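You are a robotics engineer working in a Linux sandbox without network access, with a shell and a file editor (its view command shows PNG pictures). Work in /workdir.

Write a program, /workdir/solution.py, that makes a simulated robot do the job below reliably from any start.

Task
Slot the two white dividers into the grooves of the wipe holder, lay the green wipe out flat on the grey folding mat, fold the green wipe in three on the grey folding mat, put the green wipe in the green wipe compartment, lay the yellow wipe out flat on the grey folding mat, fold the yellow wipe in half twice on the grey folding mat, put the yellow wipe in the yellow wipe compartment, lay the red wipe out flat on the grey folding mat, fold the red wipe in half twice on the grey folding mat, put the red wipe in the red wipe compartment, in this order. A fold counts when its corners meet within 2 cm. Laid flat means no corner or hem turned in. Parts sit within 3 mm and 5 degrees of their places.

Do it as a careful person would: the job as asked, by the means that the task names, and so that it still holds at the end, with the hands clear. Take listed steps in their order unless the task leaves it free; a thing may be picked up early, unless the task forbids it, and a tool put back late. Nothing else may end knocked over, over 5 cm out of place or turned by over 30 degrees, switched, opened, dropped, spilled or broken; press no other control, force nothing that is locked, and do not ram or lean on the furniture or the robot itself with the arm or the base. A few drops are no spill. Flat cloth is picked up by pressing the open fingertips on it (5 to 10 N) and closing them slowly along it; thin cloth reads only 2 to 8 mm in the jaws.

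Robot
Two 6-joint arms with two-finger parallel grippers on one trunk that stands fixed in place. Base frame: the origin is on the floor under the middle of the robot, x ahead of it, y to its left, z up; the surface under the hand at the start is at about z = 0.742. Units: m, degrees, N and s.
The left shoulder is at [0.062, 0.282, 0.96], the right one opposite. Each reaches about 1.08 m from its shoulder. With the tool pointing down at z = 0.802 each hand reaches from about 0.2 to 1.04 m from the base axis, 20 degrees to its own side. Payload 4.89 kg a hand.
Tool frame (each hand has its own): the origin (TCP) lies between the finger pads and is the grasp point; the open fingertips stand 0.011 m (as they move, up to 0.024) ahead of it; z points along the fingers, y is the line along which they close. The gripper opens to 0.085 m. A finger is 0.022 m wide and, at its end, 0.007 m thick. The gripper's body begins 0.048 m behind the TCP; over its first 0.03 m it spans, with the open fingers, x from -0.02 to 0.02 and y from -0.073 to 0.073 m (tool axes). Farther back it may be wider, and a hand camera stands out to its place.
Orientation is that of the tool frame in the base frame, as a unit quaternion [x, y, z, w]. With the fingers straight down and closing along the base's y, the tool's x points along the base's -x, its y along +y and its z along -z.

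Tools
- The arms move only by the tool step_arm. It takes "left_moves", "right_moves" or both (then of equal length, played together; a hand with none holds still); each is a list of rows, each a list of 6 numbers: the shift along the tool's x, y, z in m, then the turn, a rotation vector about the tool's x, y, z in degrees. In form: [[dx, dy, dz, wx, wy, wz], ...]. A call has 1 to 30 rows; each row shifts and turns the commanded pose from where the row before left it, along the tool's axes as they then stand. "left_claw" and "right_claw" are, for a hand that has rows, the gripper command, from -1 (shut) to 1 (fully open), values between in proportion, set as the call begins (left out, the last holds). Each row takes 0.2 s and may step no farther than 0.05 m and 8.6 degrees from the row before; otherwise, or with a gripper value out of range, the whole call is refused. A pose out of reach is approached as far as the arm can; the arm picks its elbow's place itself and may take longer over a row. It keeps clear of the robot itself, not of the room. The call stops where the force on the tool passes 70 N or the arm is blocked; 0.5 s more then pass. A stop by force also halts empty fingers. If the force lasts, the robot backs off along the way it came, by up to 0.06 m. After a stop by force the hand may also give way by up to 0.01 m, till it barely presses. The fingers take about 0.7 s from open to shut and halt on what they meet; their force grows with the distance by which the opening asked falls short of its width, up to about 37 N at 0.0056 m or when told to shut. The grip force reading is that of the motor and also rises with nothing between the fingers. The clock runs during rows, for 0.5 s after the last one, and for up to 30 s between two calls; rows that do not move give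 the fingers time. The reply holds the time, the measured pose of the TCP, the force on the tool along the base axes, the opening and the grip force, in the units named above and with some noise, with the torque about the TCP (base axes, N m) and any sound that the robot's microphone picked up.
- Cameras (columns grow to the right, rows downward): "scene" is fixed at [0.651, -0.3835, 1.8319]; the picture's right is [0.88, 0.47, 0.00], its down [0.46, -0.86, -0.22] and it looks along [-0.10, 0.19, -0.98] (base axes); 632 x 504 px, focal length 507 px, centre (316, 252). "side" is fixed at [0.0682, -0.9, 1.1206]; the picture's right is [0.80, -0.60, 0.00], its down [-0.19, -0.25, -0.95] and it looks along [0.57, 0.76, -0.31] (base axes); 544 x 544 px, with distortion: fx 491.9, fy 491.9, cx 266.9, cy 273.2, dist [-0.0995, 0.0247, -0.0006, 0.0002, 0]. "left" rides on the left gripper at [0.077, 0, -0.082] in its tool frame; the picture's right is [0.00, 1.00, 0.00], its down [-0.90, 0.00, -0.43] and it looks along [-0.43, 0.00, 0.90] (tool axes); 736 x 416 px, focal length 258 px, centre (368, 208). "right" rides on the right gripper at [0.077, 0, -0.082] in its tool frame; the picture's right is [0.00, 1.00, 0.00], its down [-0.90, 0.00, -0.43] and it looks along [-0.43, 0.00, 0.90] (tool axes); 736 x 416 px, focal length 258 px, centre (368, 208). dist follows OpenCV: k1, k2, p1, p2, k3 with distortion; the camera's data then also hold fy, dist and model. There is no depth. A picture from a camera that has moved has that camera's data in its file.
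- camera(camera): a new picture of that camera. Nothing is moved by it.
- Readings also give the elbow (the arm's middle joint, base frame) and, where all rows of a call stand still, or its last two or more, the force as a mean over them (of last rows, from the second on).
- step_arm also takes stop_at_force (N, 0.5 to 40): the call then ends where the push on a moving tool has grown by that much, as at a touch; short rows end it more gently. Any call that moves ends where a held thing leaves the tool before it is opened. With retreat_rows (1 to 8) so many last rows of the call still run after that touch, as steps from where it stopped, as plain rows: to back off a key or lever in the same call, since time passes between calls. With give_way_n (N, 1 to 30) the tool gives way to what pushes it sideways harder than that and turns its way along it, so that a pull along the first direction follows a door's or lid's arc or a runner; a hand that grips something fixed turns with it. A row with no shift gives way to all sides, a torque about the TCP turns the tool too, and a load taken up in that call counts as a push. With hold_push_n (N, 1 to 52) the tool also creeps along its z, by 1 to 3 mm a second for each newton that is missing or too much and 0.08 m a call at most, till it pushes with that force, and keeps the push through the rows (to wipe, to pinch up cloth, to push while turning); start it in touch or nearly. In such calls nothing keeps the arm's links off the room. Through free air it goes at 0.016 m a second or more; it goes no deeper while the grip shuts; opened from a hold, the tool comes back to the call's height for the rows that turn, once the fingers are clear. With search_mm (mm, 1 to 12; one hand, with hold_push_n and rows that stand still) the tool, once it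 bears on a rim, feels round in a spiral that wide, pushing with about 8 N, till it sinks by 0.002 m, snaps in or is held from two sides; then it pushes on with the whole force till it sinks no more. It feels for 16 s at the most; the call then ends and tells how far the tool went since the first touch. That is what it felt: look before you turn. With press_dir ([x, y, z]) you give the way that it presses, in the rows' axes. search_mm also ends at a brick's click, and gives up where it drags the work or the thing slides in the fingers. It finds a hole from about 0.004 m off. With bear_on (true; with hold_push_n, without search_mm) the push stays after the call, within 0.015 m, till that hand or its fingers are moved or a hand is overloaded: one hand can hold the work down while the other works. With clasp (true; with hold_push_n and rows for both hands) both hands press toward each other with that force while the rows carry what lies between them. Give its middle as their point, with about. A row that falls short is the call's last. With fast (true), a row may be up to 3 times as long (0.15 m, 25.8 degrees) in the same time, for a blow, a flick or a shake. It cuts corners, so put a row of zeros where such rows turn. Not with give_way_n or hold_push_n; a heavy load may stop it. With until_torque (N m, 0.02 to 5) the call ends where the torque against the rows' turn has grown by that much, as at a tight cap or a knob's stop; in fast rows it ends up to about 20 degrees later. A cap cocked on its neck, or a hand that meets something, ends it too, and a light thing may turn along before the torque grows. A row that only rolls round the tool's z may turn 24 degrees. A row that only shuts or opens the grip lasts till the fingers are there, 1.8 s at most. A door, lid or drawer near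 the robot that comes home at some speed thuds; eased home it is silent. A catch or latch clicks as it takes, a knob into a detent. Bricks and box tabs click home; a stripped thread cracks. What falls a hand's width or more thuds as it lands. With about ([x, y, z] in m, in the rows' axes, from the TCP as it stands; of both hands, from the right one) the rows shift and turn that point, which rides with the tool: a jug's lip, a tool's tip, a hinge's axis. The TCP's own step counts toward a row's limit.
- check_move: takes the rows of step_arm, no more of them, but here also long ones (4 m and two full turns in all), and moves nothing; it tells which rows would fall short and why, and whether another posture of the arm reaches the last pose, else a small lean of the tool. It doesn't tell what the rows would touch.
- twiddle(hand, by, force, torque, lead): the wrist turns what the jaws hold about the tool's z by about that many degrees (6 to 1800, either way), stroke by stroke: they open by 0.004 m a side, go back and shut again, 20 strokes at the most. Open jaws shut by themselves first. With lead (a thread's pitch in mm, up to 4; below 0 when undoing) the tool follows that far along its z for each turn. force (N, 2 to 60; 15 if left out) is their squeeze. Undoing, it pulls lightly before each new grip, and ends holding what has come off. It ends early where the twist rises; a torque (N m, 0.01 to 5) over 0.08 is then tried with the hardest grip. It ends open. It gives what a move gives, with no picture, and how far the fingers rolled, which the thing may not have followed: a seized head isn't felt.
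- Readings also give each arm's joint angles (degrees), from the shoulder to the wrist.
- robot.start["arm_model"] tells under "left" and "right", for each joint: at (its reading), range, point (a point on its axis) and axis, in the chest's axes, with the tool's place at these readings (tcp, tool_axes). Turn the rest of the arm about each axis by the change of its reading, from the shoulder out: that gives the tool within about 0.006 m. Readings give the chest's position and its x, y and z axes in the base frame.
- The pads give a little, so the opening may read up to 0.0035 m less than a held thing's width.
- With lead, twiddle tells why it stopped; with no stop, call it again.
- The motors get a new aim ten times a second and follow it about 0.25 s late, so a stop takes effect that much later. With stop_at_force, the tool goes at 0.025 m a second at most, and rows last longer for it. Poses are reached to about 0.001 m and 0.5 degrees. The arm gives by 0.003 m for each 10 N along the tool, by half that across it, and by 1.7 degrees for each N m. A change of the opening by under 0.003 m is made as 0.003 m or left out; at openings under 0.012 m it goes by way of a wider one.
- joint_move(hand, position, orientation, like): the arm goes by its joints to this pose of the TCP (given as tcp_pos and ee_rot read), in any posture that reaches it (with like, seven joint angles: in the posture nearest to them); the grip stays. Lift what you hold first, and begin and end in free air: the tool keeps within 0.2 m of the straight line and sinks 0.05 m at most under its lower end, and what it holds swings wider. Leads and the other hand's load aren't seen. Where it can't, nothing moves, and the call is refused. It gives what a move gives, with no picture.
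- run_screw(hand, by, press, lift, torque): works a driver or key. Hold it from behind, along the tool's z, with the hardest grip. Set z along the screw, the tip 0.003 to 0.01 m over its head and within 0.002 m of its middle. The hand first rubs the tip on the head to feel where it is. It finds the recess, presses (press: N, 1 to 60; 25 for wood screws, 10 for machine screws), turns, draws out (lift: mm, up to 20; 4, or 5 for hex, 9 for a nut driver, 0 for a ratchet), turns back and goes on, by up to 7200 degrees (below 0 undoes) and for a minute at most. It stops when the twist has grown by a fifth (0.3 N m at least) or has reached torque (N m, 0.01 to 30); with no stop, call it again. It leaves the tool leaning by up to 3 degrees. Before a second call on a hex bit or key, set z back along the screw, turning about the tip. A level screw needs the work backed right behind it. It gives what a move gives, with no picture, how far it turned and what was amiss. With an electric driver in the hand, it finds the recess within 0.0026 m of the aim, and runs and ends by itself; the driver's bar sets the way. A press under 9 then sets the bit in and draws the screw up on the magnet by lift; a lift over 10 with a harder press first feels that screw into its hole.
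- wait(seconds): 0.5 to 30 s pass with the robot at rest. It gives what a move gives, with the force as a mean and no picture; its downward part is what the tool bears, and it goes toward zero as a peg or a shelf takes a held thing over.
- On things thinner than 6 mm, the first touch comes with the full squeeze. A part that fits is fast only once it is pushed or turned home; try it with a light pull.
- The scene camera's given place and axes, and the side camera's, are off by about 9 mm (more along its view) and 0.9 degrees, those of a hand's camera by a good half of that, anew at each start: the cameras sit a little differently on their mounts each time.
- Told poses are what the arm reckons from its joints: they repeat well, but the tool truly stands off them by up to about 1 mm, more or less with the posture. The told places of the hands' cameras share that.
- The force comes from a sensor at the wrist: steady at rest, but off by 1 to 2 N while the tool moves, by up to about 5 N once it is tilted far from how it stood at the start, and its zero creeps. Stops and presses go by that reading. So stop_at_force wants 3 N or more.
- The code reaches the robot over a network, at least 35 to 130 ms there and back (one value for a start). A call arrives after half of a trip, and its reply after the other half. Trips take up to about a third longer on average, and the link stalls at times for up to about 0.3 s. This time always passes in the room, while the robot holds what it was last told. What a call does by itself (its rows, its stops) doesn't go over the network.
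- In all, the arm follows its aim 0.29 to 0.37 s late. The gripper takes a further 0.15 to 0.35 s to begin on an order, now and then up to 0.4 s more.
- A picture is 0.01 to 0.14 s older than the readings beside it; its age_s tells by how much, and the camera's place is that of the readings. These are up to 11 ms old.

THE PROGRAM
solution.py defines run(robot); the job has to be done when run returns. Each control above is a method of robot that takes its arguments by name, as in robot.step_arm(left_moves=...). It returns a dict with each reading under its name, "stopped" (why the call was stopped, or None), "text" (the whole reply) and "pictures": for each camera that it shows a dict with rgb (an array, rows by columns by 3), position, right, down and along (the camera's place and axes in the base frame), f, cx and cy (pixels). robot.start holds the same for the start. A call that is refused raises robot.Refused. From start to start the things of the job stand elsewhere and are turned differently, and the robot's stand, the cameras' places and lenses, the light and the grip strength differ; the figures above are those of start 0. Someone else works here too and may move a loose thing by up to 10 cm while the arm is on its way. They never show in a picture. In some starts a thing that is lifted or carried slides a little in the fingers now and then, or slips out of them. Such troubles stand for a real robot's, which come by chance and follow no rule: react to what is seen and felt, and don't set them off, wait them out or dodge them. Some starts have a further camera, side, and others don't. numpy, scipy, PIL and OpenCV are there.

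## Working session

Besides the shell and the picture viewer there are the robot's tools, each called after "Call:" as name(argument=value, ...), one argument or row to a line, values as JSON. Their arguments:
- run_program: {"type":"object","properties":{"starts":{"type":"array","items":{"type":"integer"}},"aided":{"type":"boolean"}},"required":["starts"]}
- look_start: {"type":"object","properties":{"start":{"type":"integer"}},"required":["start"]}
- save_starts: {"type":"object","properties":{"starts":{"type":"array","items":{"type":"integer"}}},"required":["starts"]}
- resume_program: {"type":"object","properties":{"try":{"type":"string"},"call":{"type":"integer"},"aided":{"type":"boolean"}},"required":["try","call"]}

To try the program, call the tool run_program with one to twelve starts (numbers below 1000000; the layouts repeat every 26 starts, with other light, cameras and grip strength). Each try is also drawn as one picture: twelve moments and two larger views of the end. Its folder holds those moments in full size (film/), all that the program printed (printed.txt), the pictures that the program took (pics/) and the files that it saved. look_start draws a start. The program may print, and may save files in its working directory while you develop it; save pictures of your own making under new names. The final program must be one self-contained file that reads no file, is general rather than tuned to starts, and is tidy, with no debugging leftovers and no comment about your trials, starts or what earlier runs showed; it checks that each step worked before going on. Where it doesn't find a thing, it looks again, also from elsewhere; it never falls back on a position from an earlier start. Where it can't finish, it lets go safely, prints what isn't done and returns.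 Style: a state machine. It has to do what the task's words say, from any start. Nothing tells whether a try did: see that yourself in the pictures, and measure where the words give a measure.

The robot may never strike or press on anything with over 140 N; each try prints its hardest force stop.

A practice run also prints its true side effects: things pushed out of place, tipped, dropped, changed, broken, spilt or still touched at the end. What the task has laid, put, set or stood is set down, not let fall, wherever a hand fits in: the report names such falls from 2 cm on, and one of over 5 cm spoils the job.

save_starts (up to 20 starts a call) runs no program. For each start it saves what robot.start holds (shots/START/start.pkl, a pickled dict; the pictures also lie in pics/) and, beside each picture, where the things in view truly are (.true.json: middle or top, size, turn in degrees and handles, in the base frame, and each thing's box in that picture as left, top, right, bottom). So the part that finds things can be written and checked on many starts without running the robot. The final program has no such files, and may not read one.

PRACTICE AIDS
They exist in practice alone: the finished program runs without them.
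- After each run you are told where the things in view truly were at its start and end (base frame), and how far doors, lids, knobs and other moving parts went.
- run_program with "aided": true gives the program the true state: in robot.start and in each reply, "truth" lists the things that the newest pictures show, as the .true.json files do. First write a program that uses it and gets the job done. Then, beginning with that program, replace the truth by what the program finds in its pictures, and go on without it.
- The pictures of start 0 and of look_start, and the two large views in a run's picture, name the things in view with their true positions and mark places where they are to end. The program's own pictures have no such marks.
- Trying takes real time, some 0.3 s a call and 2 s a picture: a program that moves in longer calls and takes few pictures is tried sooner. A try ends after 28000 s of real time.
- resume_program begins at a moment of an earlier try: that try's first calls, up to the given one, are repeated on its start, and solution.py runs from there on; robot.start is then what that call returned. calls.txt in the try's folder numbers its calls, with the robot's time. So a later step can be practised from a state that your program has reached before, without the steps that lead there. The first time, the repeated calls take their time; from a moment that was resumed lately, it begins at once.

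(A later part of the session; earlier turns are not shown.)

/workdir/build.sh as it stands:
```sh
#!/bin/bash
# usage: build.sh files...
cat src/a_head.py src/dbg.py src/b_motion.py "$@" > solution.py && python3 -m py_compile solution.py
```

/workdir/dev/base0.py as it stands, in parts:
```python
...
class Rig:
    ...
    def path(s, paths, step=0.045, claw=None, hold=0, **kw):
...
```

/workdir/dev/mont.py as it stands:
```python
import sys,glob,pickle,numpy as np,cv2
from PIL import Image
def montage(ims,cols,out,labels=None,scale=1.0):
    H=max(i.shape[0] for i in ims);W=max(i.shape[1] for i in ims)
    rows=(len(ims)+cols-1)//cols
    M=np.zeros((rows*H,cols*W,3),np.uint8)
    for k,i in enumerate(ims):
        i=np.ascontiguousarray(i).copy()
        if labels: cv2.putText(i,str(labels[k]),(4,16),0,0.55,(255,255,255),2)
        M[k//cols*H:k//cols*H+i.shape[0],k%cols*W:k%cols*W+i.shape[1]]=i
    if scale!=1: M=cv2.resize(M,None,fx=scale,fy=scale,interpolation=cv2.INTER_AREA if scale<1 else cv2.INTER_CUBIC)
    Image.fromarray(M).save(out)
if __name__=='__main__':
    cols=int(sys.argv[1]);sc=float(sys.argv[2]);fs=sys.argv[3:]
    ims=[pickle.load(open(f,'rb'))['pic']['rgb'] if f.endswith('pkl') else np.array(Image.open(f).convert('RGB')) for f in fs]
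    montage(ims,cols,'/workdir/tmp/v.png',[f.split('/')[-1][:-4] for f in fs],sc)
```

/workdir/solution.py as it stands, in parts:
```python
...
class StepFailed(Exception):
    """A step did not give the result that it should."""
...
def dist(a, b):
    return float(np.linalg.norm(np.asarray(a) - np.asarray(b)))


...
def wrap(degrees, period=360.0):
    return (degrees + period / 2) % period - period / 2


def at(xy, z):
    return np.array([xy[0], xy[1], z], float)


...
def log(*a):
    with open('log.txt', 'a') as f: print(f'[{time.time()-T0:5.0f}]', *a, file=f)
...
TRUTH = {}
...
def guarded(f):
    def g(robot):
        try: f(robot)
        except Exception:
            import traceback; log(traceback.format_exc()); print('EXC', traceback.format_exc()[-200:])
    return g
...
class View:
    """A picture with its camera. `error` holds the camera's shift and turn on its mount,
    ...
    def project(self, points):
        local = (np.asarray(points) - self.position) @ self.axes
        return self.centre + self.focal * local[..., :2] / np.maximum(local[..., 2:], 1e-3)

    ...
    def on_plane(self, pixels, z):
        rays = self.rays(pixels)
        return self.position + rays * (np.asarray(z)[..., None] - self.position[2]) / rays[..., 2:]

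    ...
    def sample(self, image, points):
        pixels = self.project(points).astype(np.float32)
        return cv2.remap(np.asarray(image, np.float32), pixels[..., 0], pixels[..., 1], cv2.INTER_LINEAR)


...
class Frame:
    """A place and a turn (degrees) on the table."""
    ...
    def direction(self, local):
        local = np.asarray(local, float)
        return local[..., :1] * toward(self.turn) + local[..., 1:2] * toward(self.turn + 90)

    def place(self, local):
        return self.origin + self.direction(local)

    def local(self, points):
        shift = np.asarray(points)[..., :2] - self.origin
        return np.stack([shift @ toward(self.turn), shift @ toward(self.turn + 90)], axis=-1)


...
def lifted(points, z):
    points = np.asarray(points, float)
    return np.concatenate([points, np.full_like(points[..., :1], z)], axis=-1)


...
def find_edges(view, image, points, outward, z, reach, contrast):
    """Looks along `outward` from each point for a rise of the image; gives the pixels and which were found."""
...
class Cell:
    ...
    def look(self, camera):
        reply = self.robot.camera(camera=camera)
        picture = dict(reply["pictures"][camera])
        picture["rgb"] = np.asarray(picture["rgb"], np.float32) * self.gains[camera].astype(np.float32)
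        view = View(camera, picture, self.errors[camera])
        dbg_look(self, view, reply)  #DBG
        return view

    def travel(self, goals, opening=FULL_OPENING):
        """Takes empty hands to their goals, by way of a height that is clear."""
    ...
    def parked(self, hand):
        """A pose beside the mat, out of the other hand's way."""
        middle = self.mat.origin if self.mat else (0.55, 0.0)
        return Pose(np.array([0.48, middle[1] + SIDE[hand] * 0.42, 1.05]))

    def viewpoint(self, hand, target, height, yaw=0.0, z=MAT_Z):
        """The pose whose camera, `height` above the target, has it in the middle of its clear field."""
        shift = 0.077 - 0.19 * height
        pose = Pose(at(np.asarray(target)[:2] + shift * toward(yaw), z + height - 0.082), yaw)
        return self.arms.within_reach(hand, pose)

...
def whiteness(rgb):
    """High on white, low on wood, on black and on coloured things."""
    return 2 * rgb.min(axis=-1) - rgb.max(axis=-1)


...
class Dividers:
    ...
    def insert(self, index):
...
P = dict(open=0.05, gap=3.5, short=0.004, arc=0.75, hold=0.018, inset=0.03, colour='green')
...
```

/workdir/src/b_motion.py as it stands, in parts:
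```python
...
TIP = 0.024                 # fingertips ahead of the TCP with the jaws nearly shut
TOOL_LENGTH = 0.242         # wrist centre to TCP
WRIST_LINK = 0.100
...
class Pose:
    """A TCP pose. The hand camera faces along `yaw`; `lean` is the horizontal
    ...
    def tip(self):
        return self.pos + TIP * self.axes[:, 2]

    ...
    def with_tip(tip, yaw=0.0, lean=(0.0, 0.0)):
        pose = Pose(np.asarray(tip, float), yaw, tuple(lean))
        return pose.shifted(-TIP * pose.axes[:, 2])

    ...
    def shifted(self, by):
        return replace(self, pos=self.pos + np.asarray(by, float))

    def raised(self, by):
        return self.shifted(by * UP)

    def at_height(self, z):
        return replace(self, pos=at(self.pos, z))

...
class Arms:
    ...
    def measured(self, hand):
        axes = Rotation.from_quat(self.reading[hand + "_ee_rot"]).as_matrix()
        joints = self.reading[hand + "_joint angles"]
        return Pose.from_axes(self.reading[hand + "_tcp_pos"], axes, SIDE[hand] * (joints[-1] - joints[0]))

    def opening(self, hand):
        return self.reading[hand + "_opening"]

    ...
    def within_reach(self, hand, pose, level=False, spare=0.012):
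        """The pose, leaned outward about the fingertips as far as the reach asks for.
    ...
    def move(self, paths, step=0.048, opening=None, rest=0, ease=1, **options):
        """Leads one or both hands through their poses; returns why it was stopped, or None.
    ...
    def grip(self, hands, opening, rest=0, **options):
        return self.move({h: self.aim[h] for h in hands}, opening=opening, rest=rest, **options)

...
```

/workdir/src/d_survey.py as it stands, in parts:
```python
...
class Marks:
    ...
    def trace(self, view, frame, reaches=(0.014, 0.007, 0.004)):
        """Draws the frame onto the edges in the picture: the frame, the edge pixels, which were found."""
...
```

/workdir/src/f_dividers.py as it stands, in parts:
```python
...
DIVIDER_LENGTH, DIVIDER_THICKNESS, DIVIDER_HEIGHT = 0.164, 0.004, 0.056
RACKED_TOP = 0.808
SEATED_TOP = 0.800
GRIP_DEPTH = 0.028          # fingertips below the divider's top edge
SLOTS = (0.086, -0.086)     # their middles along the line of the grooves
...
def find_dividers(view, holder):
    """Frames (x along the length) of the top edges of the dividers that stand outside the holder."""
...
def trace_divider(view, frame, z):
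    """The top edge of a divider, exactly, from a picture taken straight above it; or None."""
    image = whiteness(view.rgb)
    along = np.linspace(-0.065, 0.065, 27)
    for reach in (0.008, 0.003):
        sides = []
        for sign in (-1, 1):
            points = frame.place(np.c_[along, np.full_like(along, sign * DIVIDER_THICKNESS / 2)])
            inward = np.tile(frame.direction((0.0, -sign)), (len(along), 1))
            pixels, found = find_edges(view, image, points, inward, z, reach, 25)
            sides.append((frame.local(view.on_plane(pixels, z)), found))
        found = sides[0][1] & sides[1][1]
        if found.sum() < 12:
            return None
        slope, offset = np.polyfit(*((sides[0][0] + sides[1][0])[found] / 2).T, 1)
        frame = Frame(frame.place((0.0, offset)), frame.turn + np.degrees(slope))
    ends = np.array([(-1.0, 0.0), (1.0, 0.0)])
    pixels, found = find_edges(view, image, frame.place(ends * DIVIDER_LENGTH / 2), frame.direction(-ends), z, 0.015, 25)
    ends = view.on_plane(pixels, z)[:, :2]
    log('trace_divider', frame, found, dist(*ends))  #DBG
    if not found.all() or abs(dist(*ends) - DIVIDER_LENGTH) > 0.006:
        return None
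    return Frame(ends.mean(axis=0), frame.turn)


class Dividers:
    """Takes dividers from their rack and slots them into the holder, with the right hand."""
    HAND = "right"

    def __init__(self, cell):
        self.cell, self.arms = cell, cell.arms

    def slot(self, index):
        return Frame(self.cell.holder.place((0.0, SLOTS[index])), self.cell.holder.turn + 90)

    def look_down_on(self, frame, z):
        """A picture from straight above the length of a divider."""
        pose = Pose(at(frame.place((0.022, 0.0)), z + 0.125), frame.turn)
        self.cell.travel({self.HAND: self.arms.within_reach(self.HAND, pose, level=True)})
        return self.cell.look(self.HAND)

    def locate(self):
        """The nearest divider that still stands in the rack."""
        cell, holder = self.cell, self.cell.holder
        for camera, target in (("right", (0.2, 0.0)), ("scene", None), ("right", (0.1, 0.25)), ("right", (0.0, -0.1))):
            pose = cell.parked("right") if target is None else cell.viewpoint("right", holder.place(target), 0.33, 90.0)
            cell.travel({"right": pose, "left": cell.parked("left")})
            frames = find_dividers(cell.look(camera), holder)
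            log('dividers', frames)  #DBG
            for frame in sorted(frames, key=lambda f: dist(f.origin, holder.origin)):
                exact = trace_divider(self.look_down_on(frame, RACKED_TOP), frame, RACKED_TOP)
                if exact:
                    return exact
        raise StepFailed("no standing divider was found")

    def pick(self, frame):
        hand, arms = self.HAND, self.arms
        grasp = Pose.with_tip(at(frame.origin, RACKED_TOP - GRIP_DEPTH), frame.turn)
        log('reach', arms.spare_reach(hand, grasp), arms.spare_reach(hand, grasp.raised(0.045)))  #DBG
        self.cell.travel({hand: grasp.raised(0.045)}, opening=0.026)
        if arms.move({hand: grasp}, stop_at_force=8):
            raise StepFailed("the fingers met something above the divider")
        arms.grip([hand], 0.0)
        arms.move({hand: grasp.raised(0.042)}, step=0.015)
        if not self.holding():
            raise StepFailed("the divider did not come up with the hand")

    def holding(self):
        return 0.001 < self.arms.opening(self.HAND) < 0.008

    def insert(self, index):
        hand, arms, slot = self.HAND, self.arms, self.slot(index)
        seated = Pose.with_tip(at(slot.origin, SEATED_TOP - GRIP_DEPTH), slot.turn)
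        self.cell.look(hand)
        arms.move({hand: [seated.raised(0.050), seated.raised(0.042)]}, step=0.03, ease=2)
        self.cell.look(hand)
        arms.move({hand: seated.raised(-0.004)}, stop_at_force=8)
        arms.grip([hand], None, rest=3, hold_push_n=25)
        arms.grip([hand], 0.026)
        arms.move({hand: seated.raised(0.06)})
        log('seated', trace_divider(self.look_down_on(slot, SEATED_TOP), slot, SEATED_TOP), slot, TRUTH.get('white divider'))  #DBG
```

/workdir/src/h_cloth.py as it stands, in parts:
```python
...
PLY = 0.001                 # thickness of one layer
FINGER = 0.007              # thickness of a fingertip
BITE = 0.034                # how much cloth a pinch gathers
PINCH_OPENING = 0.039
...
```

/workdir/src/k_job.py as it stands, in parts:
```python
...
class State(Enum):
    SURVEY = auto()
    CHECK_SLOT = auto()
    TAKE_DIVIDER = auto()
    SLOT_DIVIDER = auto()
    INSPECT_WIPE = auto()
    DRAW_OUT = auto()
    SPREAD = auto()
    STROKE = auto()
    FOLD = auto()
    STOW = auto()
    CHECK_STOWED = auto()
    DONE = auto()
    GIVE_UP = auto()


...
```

View /workdir/tmp/v.png

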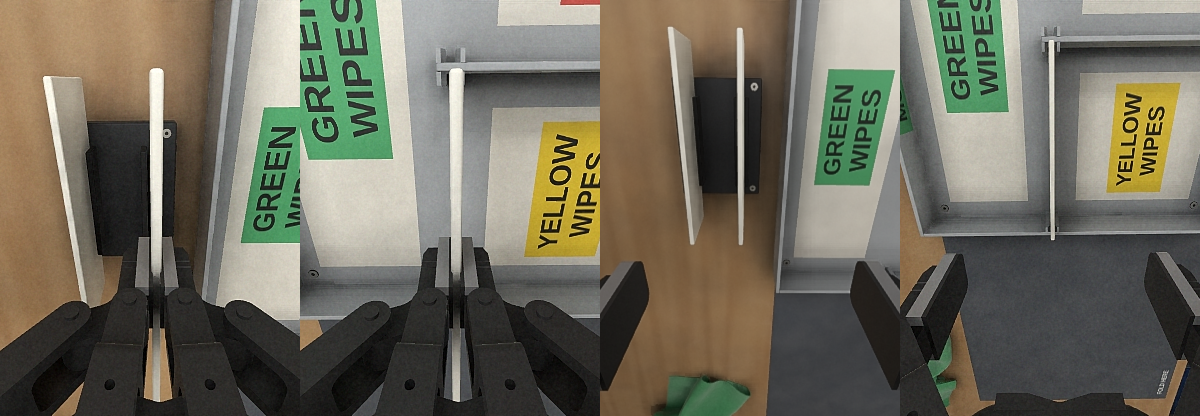

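```bash
cd /workdir && cat dev/load.py; grep -E "trace_divider|dividers" runs/007_start1/log.txt | cut -c1-250; ./build.sh src/[c-k]_*.py 2>&1; cat > tmp/t.py <<'EOF'
import sys; sys.path.insert(0,'/workdir')
from solution import *
import solution; solution.log=print
def V(f):
    d=pickle.load(open(f,'rb')); p=d['pic']; p['rgb']=p['rgb'].astype(np.float32)*d['gains'].astype(np.float32); return View(d['name'],p,d['error']),d
v,d=V('runs/007_start1/look009_right.pkl')
t=d['truth']['white divider'][0]; fr=Frame(np.array(t['centre'][:2]),90.)
im=whiteness(v.rgb)
for e in (-1,1):
    pts=lifted(fr.place(np.c_[e*0.082-e*np.linspace(-0.008,0.008,17),np.zeros(17)]),0.808)
    print(v.sample(im,pts[None]).round()[0], v.project(pts)[[0,-1]].round())
EOF
python3 tmp/t.py
```

```text
import sys,pickle,glob,json,os
sys.path.insert(0,'/workdir/dev')
from mont import montage
for f in ['a_head','dbg']+[os.path.basename(p)[:-3] for p in sorted(glob.glob('/workdir/src/[b-z]_*.py'))]:
    exec(compile(open(f'/workdir/src/{f}.py').read(),f,'exec'))
def log(*a): print(*a)
def start_truth(i):
    T={}
    for c in ('scene','left','right'):
        for t in json.load(open(f'/workdir/shots/{i}/pics/000_{c}.true.json'))['things']: T.setdefault(t['name'],t)
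    return T
[   27] dividers [Frame(origin=array([ 0.8002, -0.3658]), turn=89.2747565164611), Frame(origin=array([ 0.7444, -0.3658]), turn=90.70729550697484)]
[   30] trace_divider Frame(origin=array([ 0.7504, -0.3658]), turn=np.float64(89.84362204951677)) [False  True] 0.16505032786850754
[   32] trace_divider Frame(origin=array([ 0.7948, -0.3658]), turn=np.float64(90.00913059514683)) [False  True] 0.16493330410463458
[   36] dividers [Frame(origin=array([ 0.8013, -0.3629]), turn=89.34148964738016), Frame(origin=array([ 0.7515, -0.362 ]), turn=90.0)]
[   40] trace_divider Frame(origin=array([ 0.7508, -0.362 ]), turn=np.float64(89.91086900343745)) [False  True] 0.16488229612351613
[   44] trace_divider Frame(origin=array([ 0.7946, -0.3628]), turn=np.float64(90.05784280050322)) [False  True] 0.16504532957038393
[   48] dividers []
[   52] dividers [Frame(origin=array([ 0.8052, -0.3761]), turn=82.5930932568251), Frame(origin=array([ 0.7544, -0.3882]), turn=87.17289858115478)]
[   55] trace_divider Frame(origin=array([ 0.7507, -0.3881]), turn=np.float64(89.89172496587251)) [False False] 0.15122467810336124
[ 39.  38.  39.  38.  37.  37.  45. 159. 195. 194. 195. 195. 196. 194. 194. 194. 194.] [[356.  14.]
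 [357.  44.]]
[  4.   5.   6.   5.   5.   5.   8.  19.  58. 134. 150. 148. 149. 149. 148. 146. 145.] [[358. 252.]
 [358. 237.]]
```

```bash
cd /workdir && python3 - <<'EOF'
s=open('src/f_dividers.py').read()
s=s.replace("frame.direction(-ends), z, 0.015, 25)","frame.direction(-ends), z, 0.014, 25)")
s=s.replace("abs(dist(*ends) - DIVIDER_LENGTH) > 0.006:","abs(dist(*ends) - DIVIDER_LENGTH) > 0.01:")
i=s.index('class Dividers:')
s=s[:i]+'''class Dividers:
    """Takes dividers from their rack and slots them into the holder, with the right hand."""
    HAND = "right"
    OPENING = 0.026

    def __init__(self, cell):
        self.cell, self.arms = cell, cell.arms
        self.taken_from = None

    def slot(self, index):
        return Frame(self.cell.holder.place((0.0, SLOTS[index])), self.cell.holder.turn + 90)

    def look_down_on(self, frame, z):
        """A picture from straight above the length of a divider."""
        pose = Pose(at(frame.place((0.008, 0.0)), z + 0.135), frame.turn)
        self.cell.travel({self.HAND: self.arms.within_reach(self.HAND, pose, level=True)})
        return self.cell.look(self.HAND)

    def locate(self):
        """The nearest divider that still stands in the rack."""
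        cell, holder = self.cell, self.cell.holder
        for camera, target in (("right", (0.2, 0.0)), ("scene", None), ("right", (0.1, 0.25)), ("right", (0.0, -0.1))):
            pose = cell.parked("right") if target is None else cell.viewpoint("right", holder.place(target), 0.33, 90.0)
            cell.travel({"right": pose, "left": cell.parked("left")})
            frames = find_dividers(cell.look(camera), holder)
            log('dividers', frames)  #DBG
            for frame in sorted(frames, key=lambda f: dist(f.origin, holder.origin)):
                exact = trace_divider(self.look_down_on(frame, RACKED_TOP), frame, RACKED_TOP)
                if exact:
                    return exact
        raise StepFailed("no standing divider was found")

    def holding(self):
        return 0.001 < self.arms.opening(self.HAND) < 0.008

    def carry(self, path, **options):
        stopped = self.arms.move({self.HAND: path}, **options)
        log('DIV', self.arms.opening(self.HAND), [(t['centre'], t['yaw'], t['tilt']) for t in self.arms.reading.get('truth') or [] if t['name'] == 'white divider'])  #DBG
        if not self.holding():
            raise StepFailed("the divider slipped from the fingers")
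        return stopped

    def pick(self, frame):
        hand, arms = self.HAND, self.arms
        grasp = Pose.with_tip(at(frame.origin, RACKED_TOP - GRIP_DEPTH), frame.turn)
        self.cell.travel({hand: grasp.raised(0.045)}, opening=self.OPENING)
        if arms.move({hand: grasp}, stop_at_force=8):
            raise StepFailed("the fingers met something above the divider")
        arms.grip([hand], 0.0)
        self.taken_from = grasp
        self.carry(grasp.raised(0.052), step=0.015)

    def offset_in_hand(self):
        """How far the held divider's middle is from the fingers along its length, told by its visible end."""
        here, view = self.arms.measured(self.HAND), self.cell.look(self.HAND)
        frame, z = Frame(here.pos[:2], here.yaw), here.tip[2] + GRIP_DEPTH
        end, inward = frame.place([(-DIVIDER_LENGTH / 2, 0.0)]), frame.direction([(1.0, 0.0)])
        pixels, found = find_edges(view, whiteness(view.rgb), end, inward, z, 0.014, 15)
        offset = frame.local(view.on_plane(pixels, z))[0, 0] + DIVIDER_LENGTH / 2
        log('OFFSET', round(1000 * offset, 1), found)  #DBG
        return offset if found[0] else 0.0

    def insert(self, index):
        hand, arms, slot = self.HAND, self.arms, self.slot(index)
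        seated = Pose.with_tip(at(slot.origin, SEATED_TOP - GRIP_DEPTH), slot.turn)
        self.carry([seated.shifted(at(slot.direction((0.0, -0.03)), 0.062)), seated.raised(0.055)], step=0.03, ease=2)
        for aside in (0.0, 0.0015, -0.0015):
            aim = seated.shifted(at(slot.direction((-self.offset_in_hand(), aside)), 0.0))
            self.carry(aim.raised(0.050))
            self.carry(aim.raised(-0.004), stop_at_force=8)
            if arms.aim[hand].pos[2] < seated.pos[2] + 0.02:
                arms.grip([hand], None, rest=3, hold_push_n=15)
                arms.grip([hand], self.OPENING)
                arms.move({hand: aim.raised(0.06)})
                return
            self.carry(aim.raised(0.055))
        raise StepFailed("the divider does not enter its grooves")

    def is_seated(self, index):
        """Looks whether a divider stands in the slot, then presses both its ends home and feels their height."""
        hand, arms, slot = self.HAND, self.arms, self.slot(index)
        found = trace_divider(self.look_down_on(slot, SEATED_TOP), slot, SEATED_TOP)
        log('seated', found and slot.local(found.origin), TRUTH.get('white divider'))  #DBG
        if not found or abs(slot.local(found.origin)[1]) > 0.003 or abs(wrap(found.turn - slot.turn)) > 2.5:
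            return False
        heights = []
        for along in (-0.055, 0.055):
            top = Pose.with_tip(at(slot.place((along, FINGER / 2)), SEATED_TOP), slot.turn)
            arms.move({hand: top.raised(0.03)}, opening=0.0)
            arms.move({hand: top.raised(-0.004)}, stop_at_force=12)
            heights.append(arms.measured(hand).tip[2])
            arms.move({hand: top.raised(0.03)})
        log('HEIGHTS', np.round(heights, 4))  #DBG
        return max(heights) < SEATED_TOP + 0.003

    def let_go(self):
        """Frees the hand after a mishap. A divider that it still holds goes back where it was taken."""
        hand, arms = self.HAND, self.arms
        if self.holding():
            arms.move({hand: [arms.aim[hand].at_height(self.taken_from.pos[2] + 0.055), self.taken_from.raised(0.052)]}, step=0.03)
            arms.move({hand: self.taken_from.raised(-0.002)}, stop_at_force=8)
        if arms.opening(hand) < self.OPENING:
            arms.grip([hand], self.OPENING)
'''
open('src/f_dividers.py','w').write(s)
s=open('src/h_cloth.py').read()
s=s.replace("FINGER = 0.007              # thickness of a fingertip\n","")
open('src/h_cloth.py','w').write(s)
s=open('src/b_motion.py').read()
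s=s.replace("TOOL_LENGTH =","FINGER = 0.007              # thickness of a fingertip\nTOOL_LENGTH =")
open('src/b_motion.py','w').write(s)
EOF
cat > dev/full.py <<'EOF'
P['redo'] = False; P['looks'] = 16; LIMITS[State.INSPECT_WIPE] = (16, State.INSPECT_WIPE)
run = guarded(run)
EOF
./build.sh src/[c-k]_*.py dev/full.py && python3 -m pyflakes solution.py 2>&1 | head; python3 -c "import solution"
```

```text
python3.13: No module named pyflakes
```

Call:
run_program(
  starts=[0,8,14,9,3,22],
  aided=true,
)

```text
start 0: the program ran to its end; ended at 128 s after 104 calls; force stops 0; side effects: none; picture: runs/020_start0/film.png
truly, at the start (base frame, m): white divider middle [0.751, -0.365, 0.78], turned -90.0 degrees; white divider middle [0.795, -0.365, 0.78], turned -90.0 degrees; green wipe middle [0.797, 0.071, 0.754], its own corners [[0.825, 0.111, 0.741], [0.758, 0.168, 0.753], [0.774, -0.025, 0.741], [0.88, 0.017, 0.743]], 29% lying open; grey folding mat top [0.538, -0.005, 0.741], turned -90.0 degrees; green wipe compartment top [0.644, -0.373, 0.744], turned -90.0 degrees; yellow wipe middle [0.503, 0.321, 0.756], its own corners [[0.481, 0.269, 0.741], [0.549, 0.222, 0.754], [0.501, 0.393, 0.744], [0.45, 0.409, 0.741]], 35% lying open; yellow wipe compartment top [0.482, -0.287, 0.744], turned -90.0 degrees; red wipe middle [0.726, 0.407, 0.757], its own corners [[0.687, 0.435, 0.741], [0.633, 0.367, 0.76], [0.809, 0.396, 0.741], [0.765, 0.482, 0.743]], 26% lying open; red wipe compartment top [0.482, -0.459, 0.744], turned -90.0 degrees
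truly, at the end (base frame, m): white divider middle [0.572, -0.285, 0.772], turned -90.0 degrees; white divider middle [0.573, -0.455, 0.79], turned -90.0 degrees; green wipe middle [0.797, 0.071, 0.754], its own corners [[0.825, 0.111, 0.741], [0.758, 0.168, 0.753], [0.774, -0.025, 0.741], [0.88, 0.017, 0.743]], 29% lying open; grey folding mat top [0.538, -0.005, 0.741], turned -90.0 degrees; green wipe compartment top [0.644, -0.373, 0.744], turned -90.0 degrees; yellow wipe middle [0.503, 0.321, 0.756], its own corners [[0.481, 0.269, 0.741], [0.549, 0.222, 0.754], [0.501, 0.393, 0.744], [0.45, 0.409, 0.741]], 35% lying open; yellow wipe compartment top [0.482, -0.287, 0.744], turned -90.0 degrees; red wipe middle [0.726, 0.407, 0.757], its own corners [[0.687, 0.435, 0.741], [0.633, 0.367, 0.76], [0.809, 0.396, 0.741], [0.765, 0.482, 0.743]], 26% lying open; red wipe compartment top [0.482, -0.459, 0.744], turned -90.0 degrees
take divider: no standing divider was found
take divider: no standing divider was found
take divider: no standing divider was found
take divider: no standing divider was found
take divider: no standing divider was found
Not done: divider 2, the green wipe, the yellow wipe, the red wipe

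start 8: the program ran to its end; ended at 476 s after 300 calls; force stops 0; side effects: none; picture: runs/020_start8/film.png
truly, at the start (base frame, m): white divider middle [0.701, -0.315, 0.78], turned -90.0 degrees; white divider middle [0.745, -0.315, 0.78], turned -90.0 degrees; green wipe middle [0.755, 0.122, 0.756], its own corners [[0.782, 0.16, 0.741], [0.712, 0.221, 0.763], [0.699, 0.025, 0.741], [0.831, 0.019, 0.745]], 33% lying open; grey folding mat top [0.488, 0.045, 0.741], turned -90.0 degrees; green wipe compartment top [0.594, -0.323, 0.744], turned -90.0 degrees; yellow wipe middle [0.431, 0.362, 0.756], its own corners [[0.416, 0.325, 0.741], [0.477, 0.258, 0.759], [0.478, 0.458, 0.741], [0.368, 0.451, 0.741]], 34% lying open; yellow wipe compartment top [0.432, -0.237, 0.744], turned -90.0 degrees; red wipe middle [0.689, 0.459, 0.755], its own corners [[0.654, 0.463, 0.741], [0.623, 0.381, 0.756], [0.783, 0.444, 0.741], [0.747, 0.572, 0.742]], 36% lying open; red wipe compartment top [0.432, -0.409, 0.744], turned -90.0 degrees
truly, at the end (base frame, m): white divider middle [0.523, -0.236, 0.772], turned -90.0 degrees; white divider middle [0.523, -0.409, 0.772], turned -90.0 degrees; green wipe middle [0.451, 0.056, 0.744], its own corners [[0.45, 0.189, 0.749], [0.442, -0.075, 0.753], [0.347, -0.082, 0.75], [0.351, 0.194, 0.747]], 66% lying open; grey folding mat top [0.488, 0.045, 0.741], turned -90.0 degrees; green wipe compartment top [0.594, -0.323, 0.744], turned -90.0 degrees; yellow wipe middle [0.431, 0.362, 0.756], its own corners [[0.416, 0.325, 0.741], [0.477, 0.258, 0.759], [0.478, 0.458, 0.741], [0.368, 0.451, 0.741]], 34% lying open; yellow wipe compartment top [0.432, -0.237, 0.744], turned -90.0 degrees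; red wipe middle [0.689, 0.459, 0.755], its own corners [[0.654, 0.463, 0.741], [0.623, 0.381, 0.756], [0.783, 0.444, 0.741], [0.747, 0.572, 0.742]], 36% lying open; red wipe compartment top [0.432, -0.409, 0.744], turned -90.0 degrees
stow: the pinch did not catch all layers
stow: the pinch did not catch all layers
stow: the pinch did not catch all layers
stow: the pinch did not catch all layers
stow: the pinch did not catch all layers
stow: the pinch did not catch all layers
Not done: the green wipe, the yellow wipe, the red wipe

start 14: the program ran to its end; ended at 1042 s after 618 calls; force stops 0; side effects: none; picture: runs/020_start14/film.png
truly, at the start (base frame, m): white divider middle [0.901, -0.465, 0.78], turned -90.0 degrees; white divider middle [0.945, -0.465, 0.78], turned -90.0 degrees; green wipe middle [0.985, -0.047, 0.755], its own corners [[1.002, -0.011, 0.741], [0.937, 0.05, 0.761], [0.932, -0.134, 0.741], [1.046, -0.155, 0.744]], 32% lying open; grey folding mat top [0.688, -0.105, 0.741], turned -90.0 degrees; green wipe compartment top [0.794, -0.473, 0.744], turned -90.0 degrees; yellow wipe middle [0.605, 0.198, 0.759], its own corners [[0.567, 0.158, 0.741], [0.629, 0.104, 0.762], [0.689, 0.259, 0.741], [0.578, 0.287, 0.743]], 27% lying open; yellow wipe compartment top [0.632, -0.387, 0.744], turned -90.0 degrees; red wipe middle [0.891, 0.246, 0.757], its own corners [[0.861, 0.263, 0.741], [0.792, 0.205, 0.75], [0.973, 0.23, 0.742], [0.987, 0.302, 0.741]], 34% lying open; red wipe compartment top [0.632, -0.559, 0.744], turned -90.0 degrees
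truly, at the end (base frame, m): white divider middle [0.724, -0.385, 0.772], turned -90.0 degrees; white divider middle [0.724, -0.559, 0.772], turned -90.0 degrees; green wipe middle [0.797, -0.465, 0.753], its own corners [[0.809, -0.592, 0.75], [0.769, -0.596, 0.755], [0.777, -0.35, 0.747], [0.826, -0.346, 0.787]], 35% lying open; grey folding mat top [0.688, -0.105, 0.741], turned -90.0 degrees; green wipe compartment top [0.794, -0.473, 0.744], turned -90.0 degrees; yellow wipe middle [0.634, -0.392, 0.75], its own corners [[0.574, -0.314, 0.749], [0.579, -0.324, 0.76], [0.572, -0.337, 0.745], [0.571, -0.332, 0.751]], 26% lying open; yellow wipe compartment top [0.632, -0.387, 0.744], turned -90.0 degrees; red wipe middle [0.632, -0.521, 0.763], its own corners [[0.553, -0.511, 0.745], [0.575, -0.483, 0.745], [0.632, -0.414, 0.754], [0.65, -0.412, 0.766]], 30% lying open; red wipe compartment top [0.632, -0.559, 0.744], turned -90.0 degrees
draw out: the pinch did not catch the wipe
spread: the wipe slipped from the fingers
stow: the pinch did not catch all layers
stow: the pinch did not catch all layers
stow: the pinch did not catch all layers
stow: the pinch did not catch all layers
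draw out: the pinch did not catch the wipe
Done.

start 9: the program ran to its end; ended at 877 s after 486 calls; force stops 0; side effects: none; picture: runs/020_start9/film.png
truly, at the start (base frame, m): white divider middle [0.851, -0.315, 0.78], turned -90.0 degrees; white divider middle [0.895, -0.315, 0.78], turned -90.0 degrees; green wipe middle [0.945, 0.1, 0.756], its own corners [[0.969, 0.131, 0.741], [0.907, 0.194, 0.763], [0.848, 0.034, 0.741], [0.963, -0.002, 0.745]], 31% lying open; grey folding mat top [0.638, 0.045, 0.741], turned -90.0 degrees; green wipe compartment top [0.744, -0.323, 0.744], turned -90.0 degrees; yellow wipe middle [0.548, 0.394, 0.756], its own corners [[0.52, 0.358, 0.741], [0.583, 0.293, 0.75], [0.608, 0.481, 0.741], [0.471, 0.508, 0.744]], 36% lying open; yellow wipe compartment top [0.582, -0.237, 0.744], turned -90.0 degrees; red wipe middle [0.806, 0.421, 0.756], its own corners [[0.778, 0.449, 0.741], [0.701, 0.412, 0.753], [0.884, 0.385, 0.742], [0.916, 0.487, 0.746]], 35% lying open; red wipe compartment top [0.582, -0.409, 0.744], turned -90.0 degrees
truly, at the end (base frame, m): white divider middle [0.673, -0.237, 0.772], turned -90.0 degrees; white divider middle [0.673, -0.409, 0.772], turned -90.0 degrees; green wipe middle [0.745, -0.322, 0.754], its own corners [[0.775, -0.454, 0.773], [0.757, -0.186, 0.772], [0.747, -0.182, 0.746], [0.727, -0.454, 0.747]], 27% lying open; grey folding mat top [0.638, 0.045, 0.741], turned -90.0 degrees; green wipe compartment top [0.744, -0.323, 0.744], turned -90.0 degrees; yellow wipe middle [0.572, -0.245, 0.751], its own corners [[0.502, -0.199, 0.75], [0.517, -0.177, 0.762], [0.515, -0.164, 0.756], [0.51, -0.193, 0.745]], 26% lying open; yellow wipe compartment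 top [0.582, -0.237, 0.744], turned -90.0 degrees; red wipe middle [0.64, 0.049, 0.744], its own corners [[0.765, -0.081, 0.742], [0.52, -0.086, 0.745], [0.494, 0.18, 0.742], [0.766, 0.19, 0.75]], 97% lying open; red wipe compartment top [0.582, -0.409, 0.744], turned -90.0 degrees
Not done: the red wipe

start 3: the program ran to its end; ended at 913 s after 525 calls; force stops 0; side effects: none; picture: runs/020_start3/film.png
truly, at the start (base frame, m): white divider middle [0.851, -0.365, 0.78], turned -90.0 degrees; white divider middle [0.895, -0.365, 0.78], turned -90.0 degrees; green wipe middle [0.965, 0.05, 0.755], its own corners [[0.987, 0.089, 0.741], [0.927, 0.143, 0.749], [0.958, -0.041, 0.741], [1.034, -0.049, 0.743]], 30% lying open; grey folding mat top [0.638, -0.005, 0.741], turned -90.0 degrees; green wipe compartment top [0.744, -0.373, 0.744], turned -90.0 degrees; yellow wipe middle [0.571, 0.346, 0.757], its own corners [[0.56, 0.313, 0.741], [0.637, 0.269, 0.752], [0.578, 0.431, 0.741], [0.498, 0.413, 0.741]], 34% lying open; yellow wipe compartment top [0.582, -0.287, 0.744], turned -90.0 degrees; red wipe middle [0.848, 0.358, 0.757], its own corners [[0.817, 0.393, 0.741], [0.754, 0.327, 0.765], [0.925, 0.272, 0.741], [0.938, 0.363, 0.741]], 29% lying open; red wipe compartment top [0.582, -0.459, 0.744], turned -90.0 degrees
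truly, at the end (base frame, m): white divider middle [0.673, -0.286, 0.772], turned -90.0 degrees; white divider middle [0.673, -0.459, 0.772], turned -90.0 degrees; green wipe middle [0.75, -0.375, 0.749], its own corners [[0.775, -0.235, 0.76], [0.783, -0.497, 0.748], [0.732, -0.513, 0.749], [0.723, -0.257, 0.751]], 37% lying open; grey folding mat top [0.638, -0.005, 0.741], turned -90.0 degrees; green wipe compartment top [0.744, -0.373, 0.744], turned -90.0 degrees; yellow wipe middle [0.584, -0.291, 0.751], its own corners [[0.529, -0.215, 0.759], [0.521, -0.221, 0.748], [0.52, -0.225, 0.745], [0.535, -0.232, 0.765]], 26% lying open; yellow wipe compartment top [0.582, -0.287, 0.744], turned -90.0 degrees; red wipe middle [0.581, -0.414, 0.765], its own corners [[0.589, -0.307, 0.749], [0.59, -0.306, 0.751], [0.524, -0.408, 0.745], [0.557, -0.386, 0.745]], 26% lying open; red wipe compartment top [0.582, -0.459, 0.744], turned -90.0 degrees
stow: the pinch did not catch all layers
Done.

start 22: the program ran to its end; ended at 882 s after 512 calls; force stops 0; side effects: none; picture: runs/020_start22/film.png
truly, at the start (base frame, m): white divider middle [0.701, -0.365, 0.78], turned -90.0 degrees; white divider middle [0.745, -0.365, 0.78], turned -90.0 degrees; green wipe middle [0.773, 0.044, 0.754], its own corners [[0.785, 0.085, 0.741], [0.719, 0.136, 0.751], [0.746, -0.054, 0.741], [0.843, -0.058, 0.743]], 34% lying open; grey folding mat top [0.488, -0.005, 0.741], turned -90.0 degrees; green wipe compartment top [0.594, -0.373, 0.744], turned -90.0 degrees; yellow wipe middle [0.43, 0.308, 0.756], its own corners [[0.41, 0.272, 0.741], [0.478, 0.209, 0.756], [0.455, 0.411, 0.741], [0.35, 0.363, 0.742]], 28% lying open; yellow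 wipe compartment top [0.432, -0.287, 0.744], turned -90.0 degrees; red wipe middle [0.723, 0.383, 0.755], its own corners [[0.694, 0.367, 0.741], [0.645, 0.306, 0.748], [0.828, 0.4, 0.741], [0.799, 0.49, 0.742]], 35% lying open; red wipe compartment top [0.432, -0.459, 0.744], turned -90.0 degrees
truly, at the end (base frame, m): white divider middle [0.523, -0.287, 0.772], turned -90.0 degrees; white divider middle [0.523, -0.46, 0.772], turned -90.0 degrees; green wipe middle [0.589, -0.374, 0.751], its own corners [[0.567, -0.51, 0.746], [0.562, -0.238, 0.75], [0.634, -0.238, 0.753], [0.605, -0.497, 0.765]], 31% lying open; grey folding mat top [0.488, -0.005, 0.741], turned -90.0 degrees; green wipe compartment top [0.594, -0.373, 0.744], turned -90.0 degrees; yellow wipe middle [0.434, -0.309, 0.751], its own corners [[0.505, -0.249, 0.755], [0.504, -0.255, 0.752], [0.498, -0.264, 0.764], [0.494, -0.262, 0.763]], 24% lying open; yellow wipe compartment top [0.432, -0.287, 0.744], turned -90.0 degrees; red wipe middle [0.429, -0.402, 0.763], its own corners [[0.513, -0.407, 0.754], [0.349, -0.293, 0.745], [0.458, -0.275, 0.753], [0.477, -0.38, 0.745]], 36% lying open; red wipe compartment top [0.432, -0.459, 0.744], turned -90.0 degrees
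spread: the pinch did not catch the wipe
spread: the wipe slipped from the fingers
stow: the pinch did not catch all layers
Done.
```

```bash
cd /workdir; cat > dev/trace.py <<'EOF'
"""compact state trace: python3 dev/trace.py RUN starts..."""
import sys,re
run=sys.argv[1]
ab={'DRAW_OUT':'D','SPREAD':'S','STROKE':'k','FOLD':'F','STOW':'W','TAKE_DIVIDER':'t','SLOT_DIVIDER':'s','CHECK_SLOT':'c'}
for k in sys.argv[2:]:
    out='';col=None
    for l in open(f'runs/{run}_start{k}/log.txt'):
        m=re.search(r"STATE (\w+) \[(.*)\]",l)
        if m:
            if m.group(2)!=col and m.group(1)=='INSPECT_WIPE': col=m.group(2); out+=' |'+col[1]+': '
            out+=ab.get(m.group(1),'')
        if 'FAILED' in l: out+='!'
        if 'passed its limit' in l: out+='#'
        if 'Traceback' in l: out+=' EXC'
        if ' END ' in l: out+=l[l.index(' END'):].rstrip()
    print(k,out)
EOF
python3 dev/trace.py 020 0 8 14 9 3 22; grep -E "OFFSET|DIV|seated|HEIGHTS|stopped" runs/020_start0/log.txt | cut -c8-260 | sed -n 1,30p; for k in 8 14 9 3 22; do grep -hE "OFFSET|HEIGHTS" runs/020_start$k/log.txt | cut -c8- | tr '\n' ' '; echo; done
```

```text
0 tsctsct!ct!ct!ct!ct!c END ['divider 2', 'the green wipe', 'the yellow wipe', 'the red wipe'] 128
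8 tsctsc |g: DSFFW!W!W!W!W!W!SSDSSF END ['the green wipe', 'the yellow wipe', 'the red wipe'] 476
14 tsctsc |g: D!DSSSkS!SSFFW!W!W!W!W |y: DSFFW |r: DSSSSSD!DSSSSFFW END [] 1042
9 tsctsc |g: DSSSFFW |y: DSSFFW |r: DDSSSSSkDDDSkSkS END ['the red wipe'] 877
3 tsctsc |g: DSSkSFFW |y: DSSFFW!W |r: DSSSFFSSFFDSSFFW END [] 913
22 tsctsc |g: DS!SS!DSSDSSFFW!W |y: DSSSFFW |r: DSSSSFFW END [] 882
 STATE TAKE_DIVIDER ['green'] 9
 DIV 0.0039 [([0.75, -0.365, 0.832], -90.0, 0), ([0.795, -0.365, 0.78], -90.0, 0)]
 STATE SLOT_DIVIDER ['green'] 22
 DIV 0.0039 [([0.572, -0.287, 0.827], -90.0, 0), ([0.795, -0.365, 0.78], -90.0, 0)]
 OFFSET -1.5 [ True]
 DIV 0.0039 [([0.572, -0.285, 0.822], -90.0, 0), ([0.795, -0.365, 0.78], -90.0, 0)]
   t=28.3 (3.1s, real 3.7) r [0.5727, -0.2855, 0.7953] e3 F[-0.5, 0.5, 1.5] o0.0039 {'stop_at_force': 8} stopped in row 2 (right hand): the force on the tool changed by as much as was asked; the commanded pose now l 
 DIV 0.0039 [([0.572, -0.285, 0.772], -90.0, 0), ([0.795, -0.365, 0.78], -90.0, 0)]
 seated [0.0014 0.0006] [{'name': 'white divider', 'centre': [0.572, -0.285, 0.772], 'size': [0.164, 0.004, 0.056], 'yaw': -90.0, 'tilt': 0, 'foot_top_z': [0.744, 0.8]}, {'name': 'white divider', 'centre': [0.795, -0.365, 0.78], 'size': [0.164, 0.004, 0
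 HEIGHTS [0.7999 0.7998]
 STATE TAKE_DIVIDER ['green'] 43
 DIV 0.0039 [([0.572, -0.285, 0.772], -90.0, 0), ([0.794, -0.365, 0.832], -90.0, 0)]
 STATE SLOT_DIVIDER ['green'] 55
 DIV 0.0039 [([0.572, -0.285, 0.772], -90.0, 0), ([0.572, -0.458, 0.827], -90.0, 0)]
 OFFSET -2.1 [ True]
 DIV 0.0039 [([0.572, -0.285, 0.772], -90.0, 0), ([0.572, -0.456, 0.823], -90.0, 0)]
   t=60.8 (2.4s, real 5.6) r [0.573, -0.4572, 0.8133] e21 F[-0.1, 0.7, 0.6] o0.0039 {'stop_at_force': 8} stopped in row 2 (right hand): the force on the tool changed by as much as was asked; the commanded pose now l 
 DIV 0.0039 [([0.572, -0.285, 0.772], -90.0, 0), ([0.572, -0.456, 0.792], -90.0, 13)]
 seated None [{'name': 'white divider', 'centre': [0.572, -0.285, 0.772], 'size': [0.164, 0.004, 0.056], 'yaw': -90.0, 'tilt': 0, 'foot_top_z': [0.744, 0.8]}, {'name': 'white divider', 'centre': [0.573, -0.455, 0.79], 'size': [0.164, 0.004, 0.056], 'yaw
 STATE TAKE_DIVIDER ['green'] 67
 seated None [{'name': 'white divider', 'centre': [0.572, -0.285, 0.772], 'size': [0.164, 0.004, 0.056], 'yaw': -90.0, 'tilt': 0, 'foot_top_z': [0.744, 0.8]}, {'name': 'white divider', 'centre': [0.573, -0.455, 0.79], 'size': [0.164, 0.004, 0.056], 'yaw
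 STATE TAKE_DIVIDER ['green'] 78
 seated None [{'name': 'white divider', 'centre': [0.572, -0.285, 0.772], 'size': [0.164, 0.004, 0.056], 'yaw': -90.0, 'tilt': 0, 'foot_top_z': [0.744, 0.8]}, {'name': 'white divider', 'centre': [0.573, -0.455, 0.79], 'size': [0.164, 0.004, 0.056], 'yaw
 STATE TAKE_DIVIDER ['green'] 91
 seated None [{'name': 'white divider', 'centre': [0.572, -0.285, 0.772], 'size': [0.164, 0.004, 0.056], 'yaw': -90.0, 'tilt': 0, 'foot_top_z': [0.744, 0.8]}, {'name': 'white divider', 'centre': [0.573, -0.455, 0.79], 'size': [0.164, 0.004, 0.056], 'yaw
 STATE TAKE_DIVIDER ['green'] 104
 seated None [{'name': 'white divider', 'centre': [0.572, -0.285, 0.772], 'size': [0.164, 0.004, 0.056], 'yaw': -90.0, 'tilt': 0, 'foot_top_z': [0.744, 0.8]}, {'name': 'white divider', 'centre': [0.573, -0.455, 0.79], 'size': [0.164, 0.004, 0.056], 'yaw
 STATE TAKE_DIVIDER ['green'] 115
 seated None [{'name': 'white divider', 'centre': [0.572, -0.285, 0.772], 'size': [0.164, 0.004, 0.056], 'yaw': -90.0, 'tilt': 0, 'foot_top_z': [0.744, 0.8]}, {'name': 'white divider', 'centre': [0.573, -0.455, 0.79], 'size': [0.164, 0.004, 0.056], 'yaw
 OFFSET -11.2 [False]  HEIGHTS [0.7995 0.7994]  OFFSET -0.4 [False]  HEIGHTS [0.7997 0.7997] 
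 OFFSET 0.7 [ True]  HEIGHTS [0.7993 0.7996]  OFFSET -2.0 [ True]  OFFSET 0.7 [ True]  HEIGHTS [0.7994 0.7995] 
 OFFSET -9.0 [False]  HEIGHTS [0.7998 0.7999]  OFFSET -0.9 [False]  HEIGHTS [0.8    0.7999] 
 OFFSET -1.0 [ True]  HEIGHTS [0.7998 0.7997]  OFFSET -0.5 [ True]  HEIGHTS [0.7997 0.7999] 
 OFFSET -10.9 [False]  HEIGHTS [0.8 0.8]  OFFSET -0.8 [False]  HEIGHTS [0.7999 0.7998] 
```

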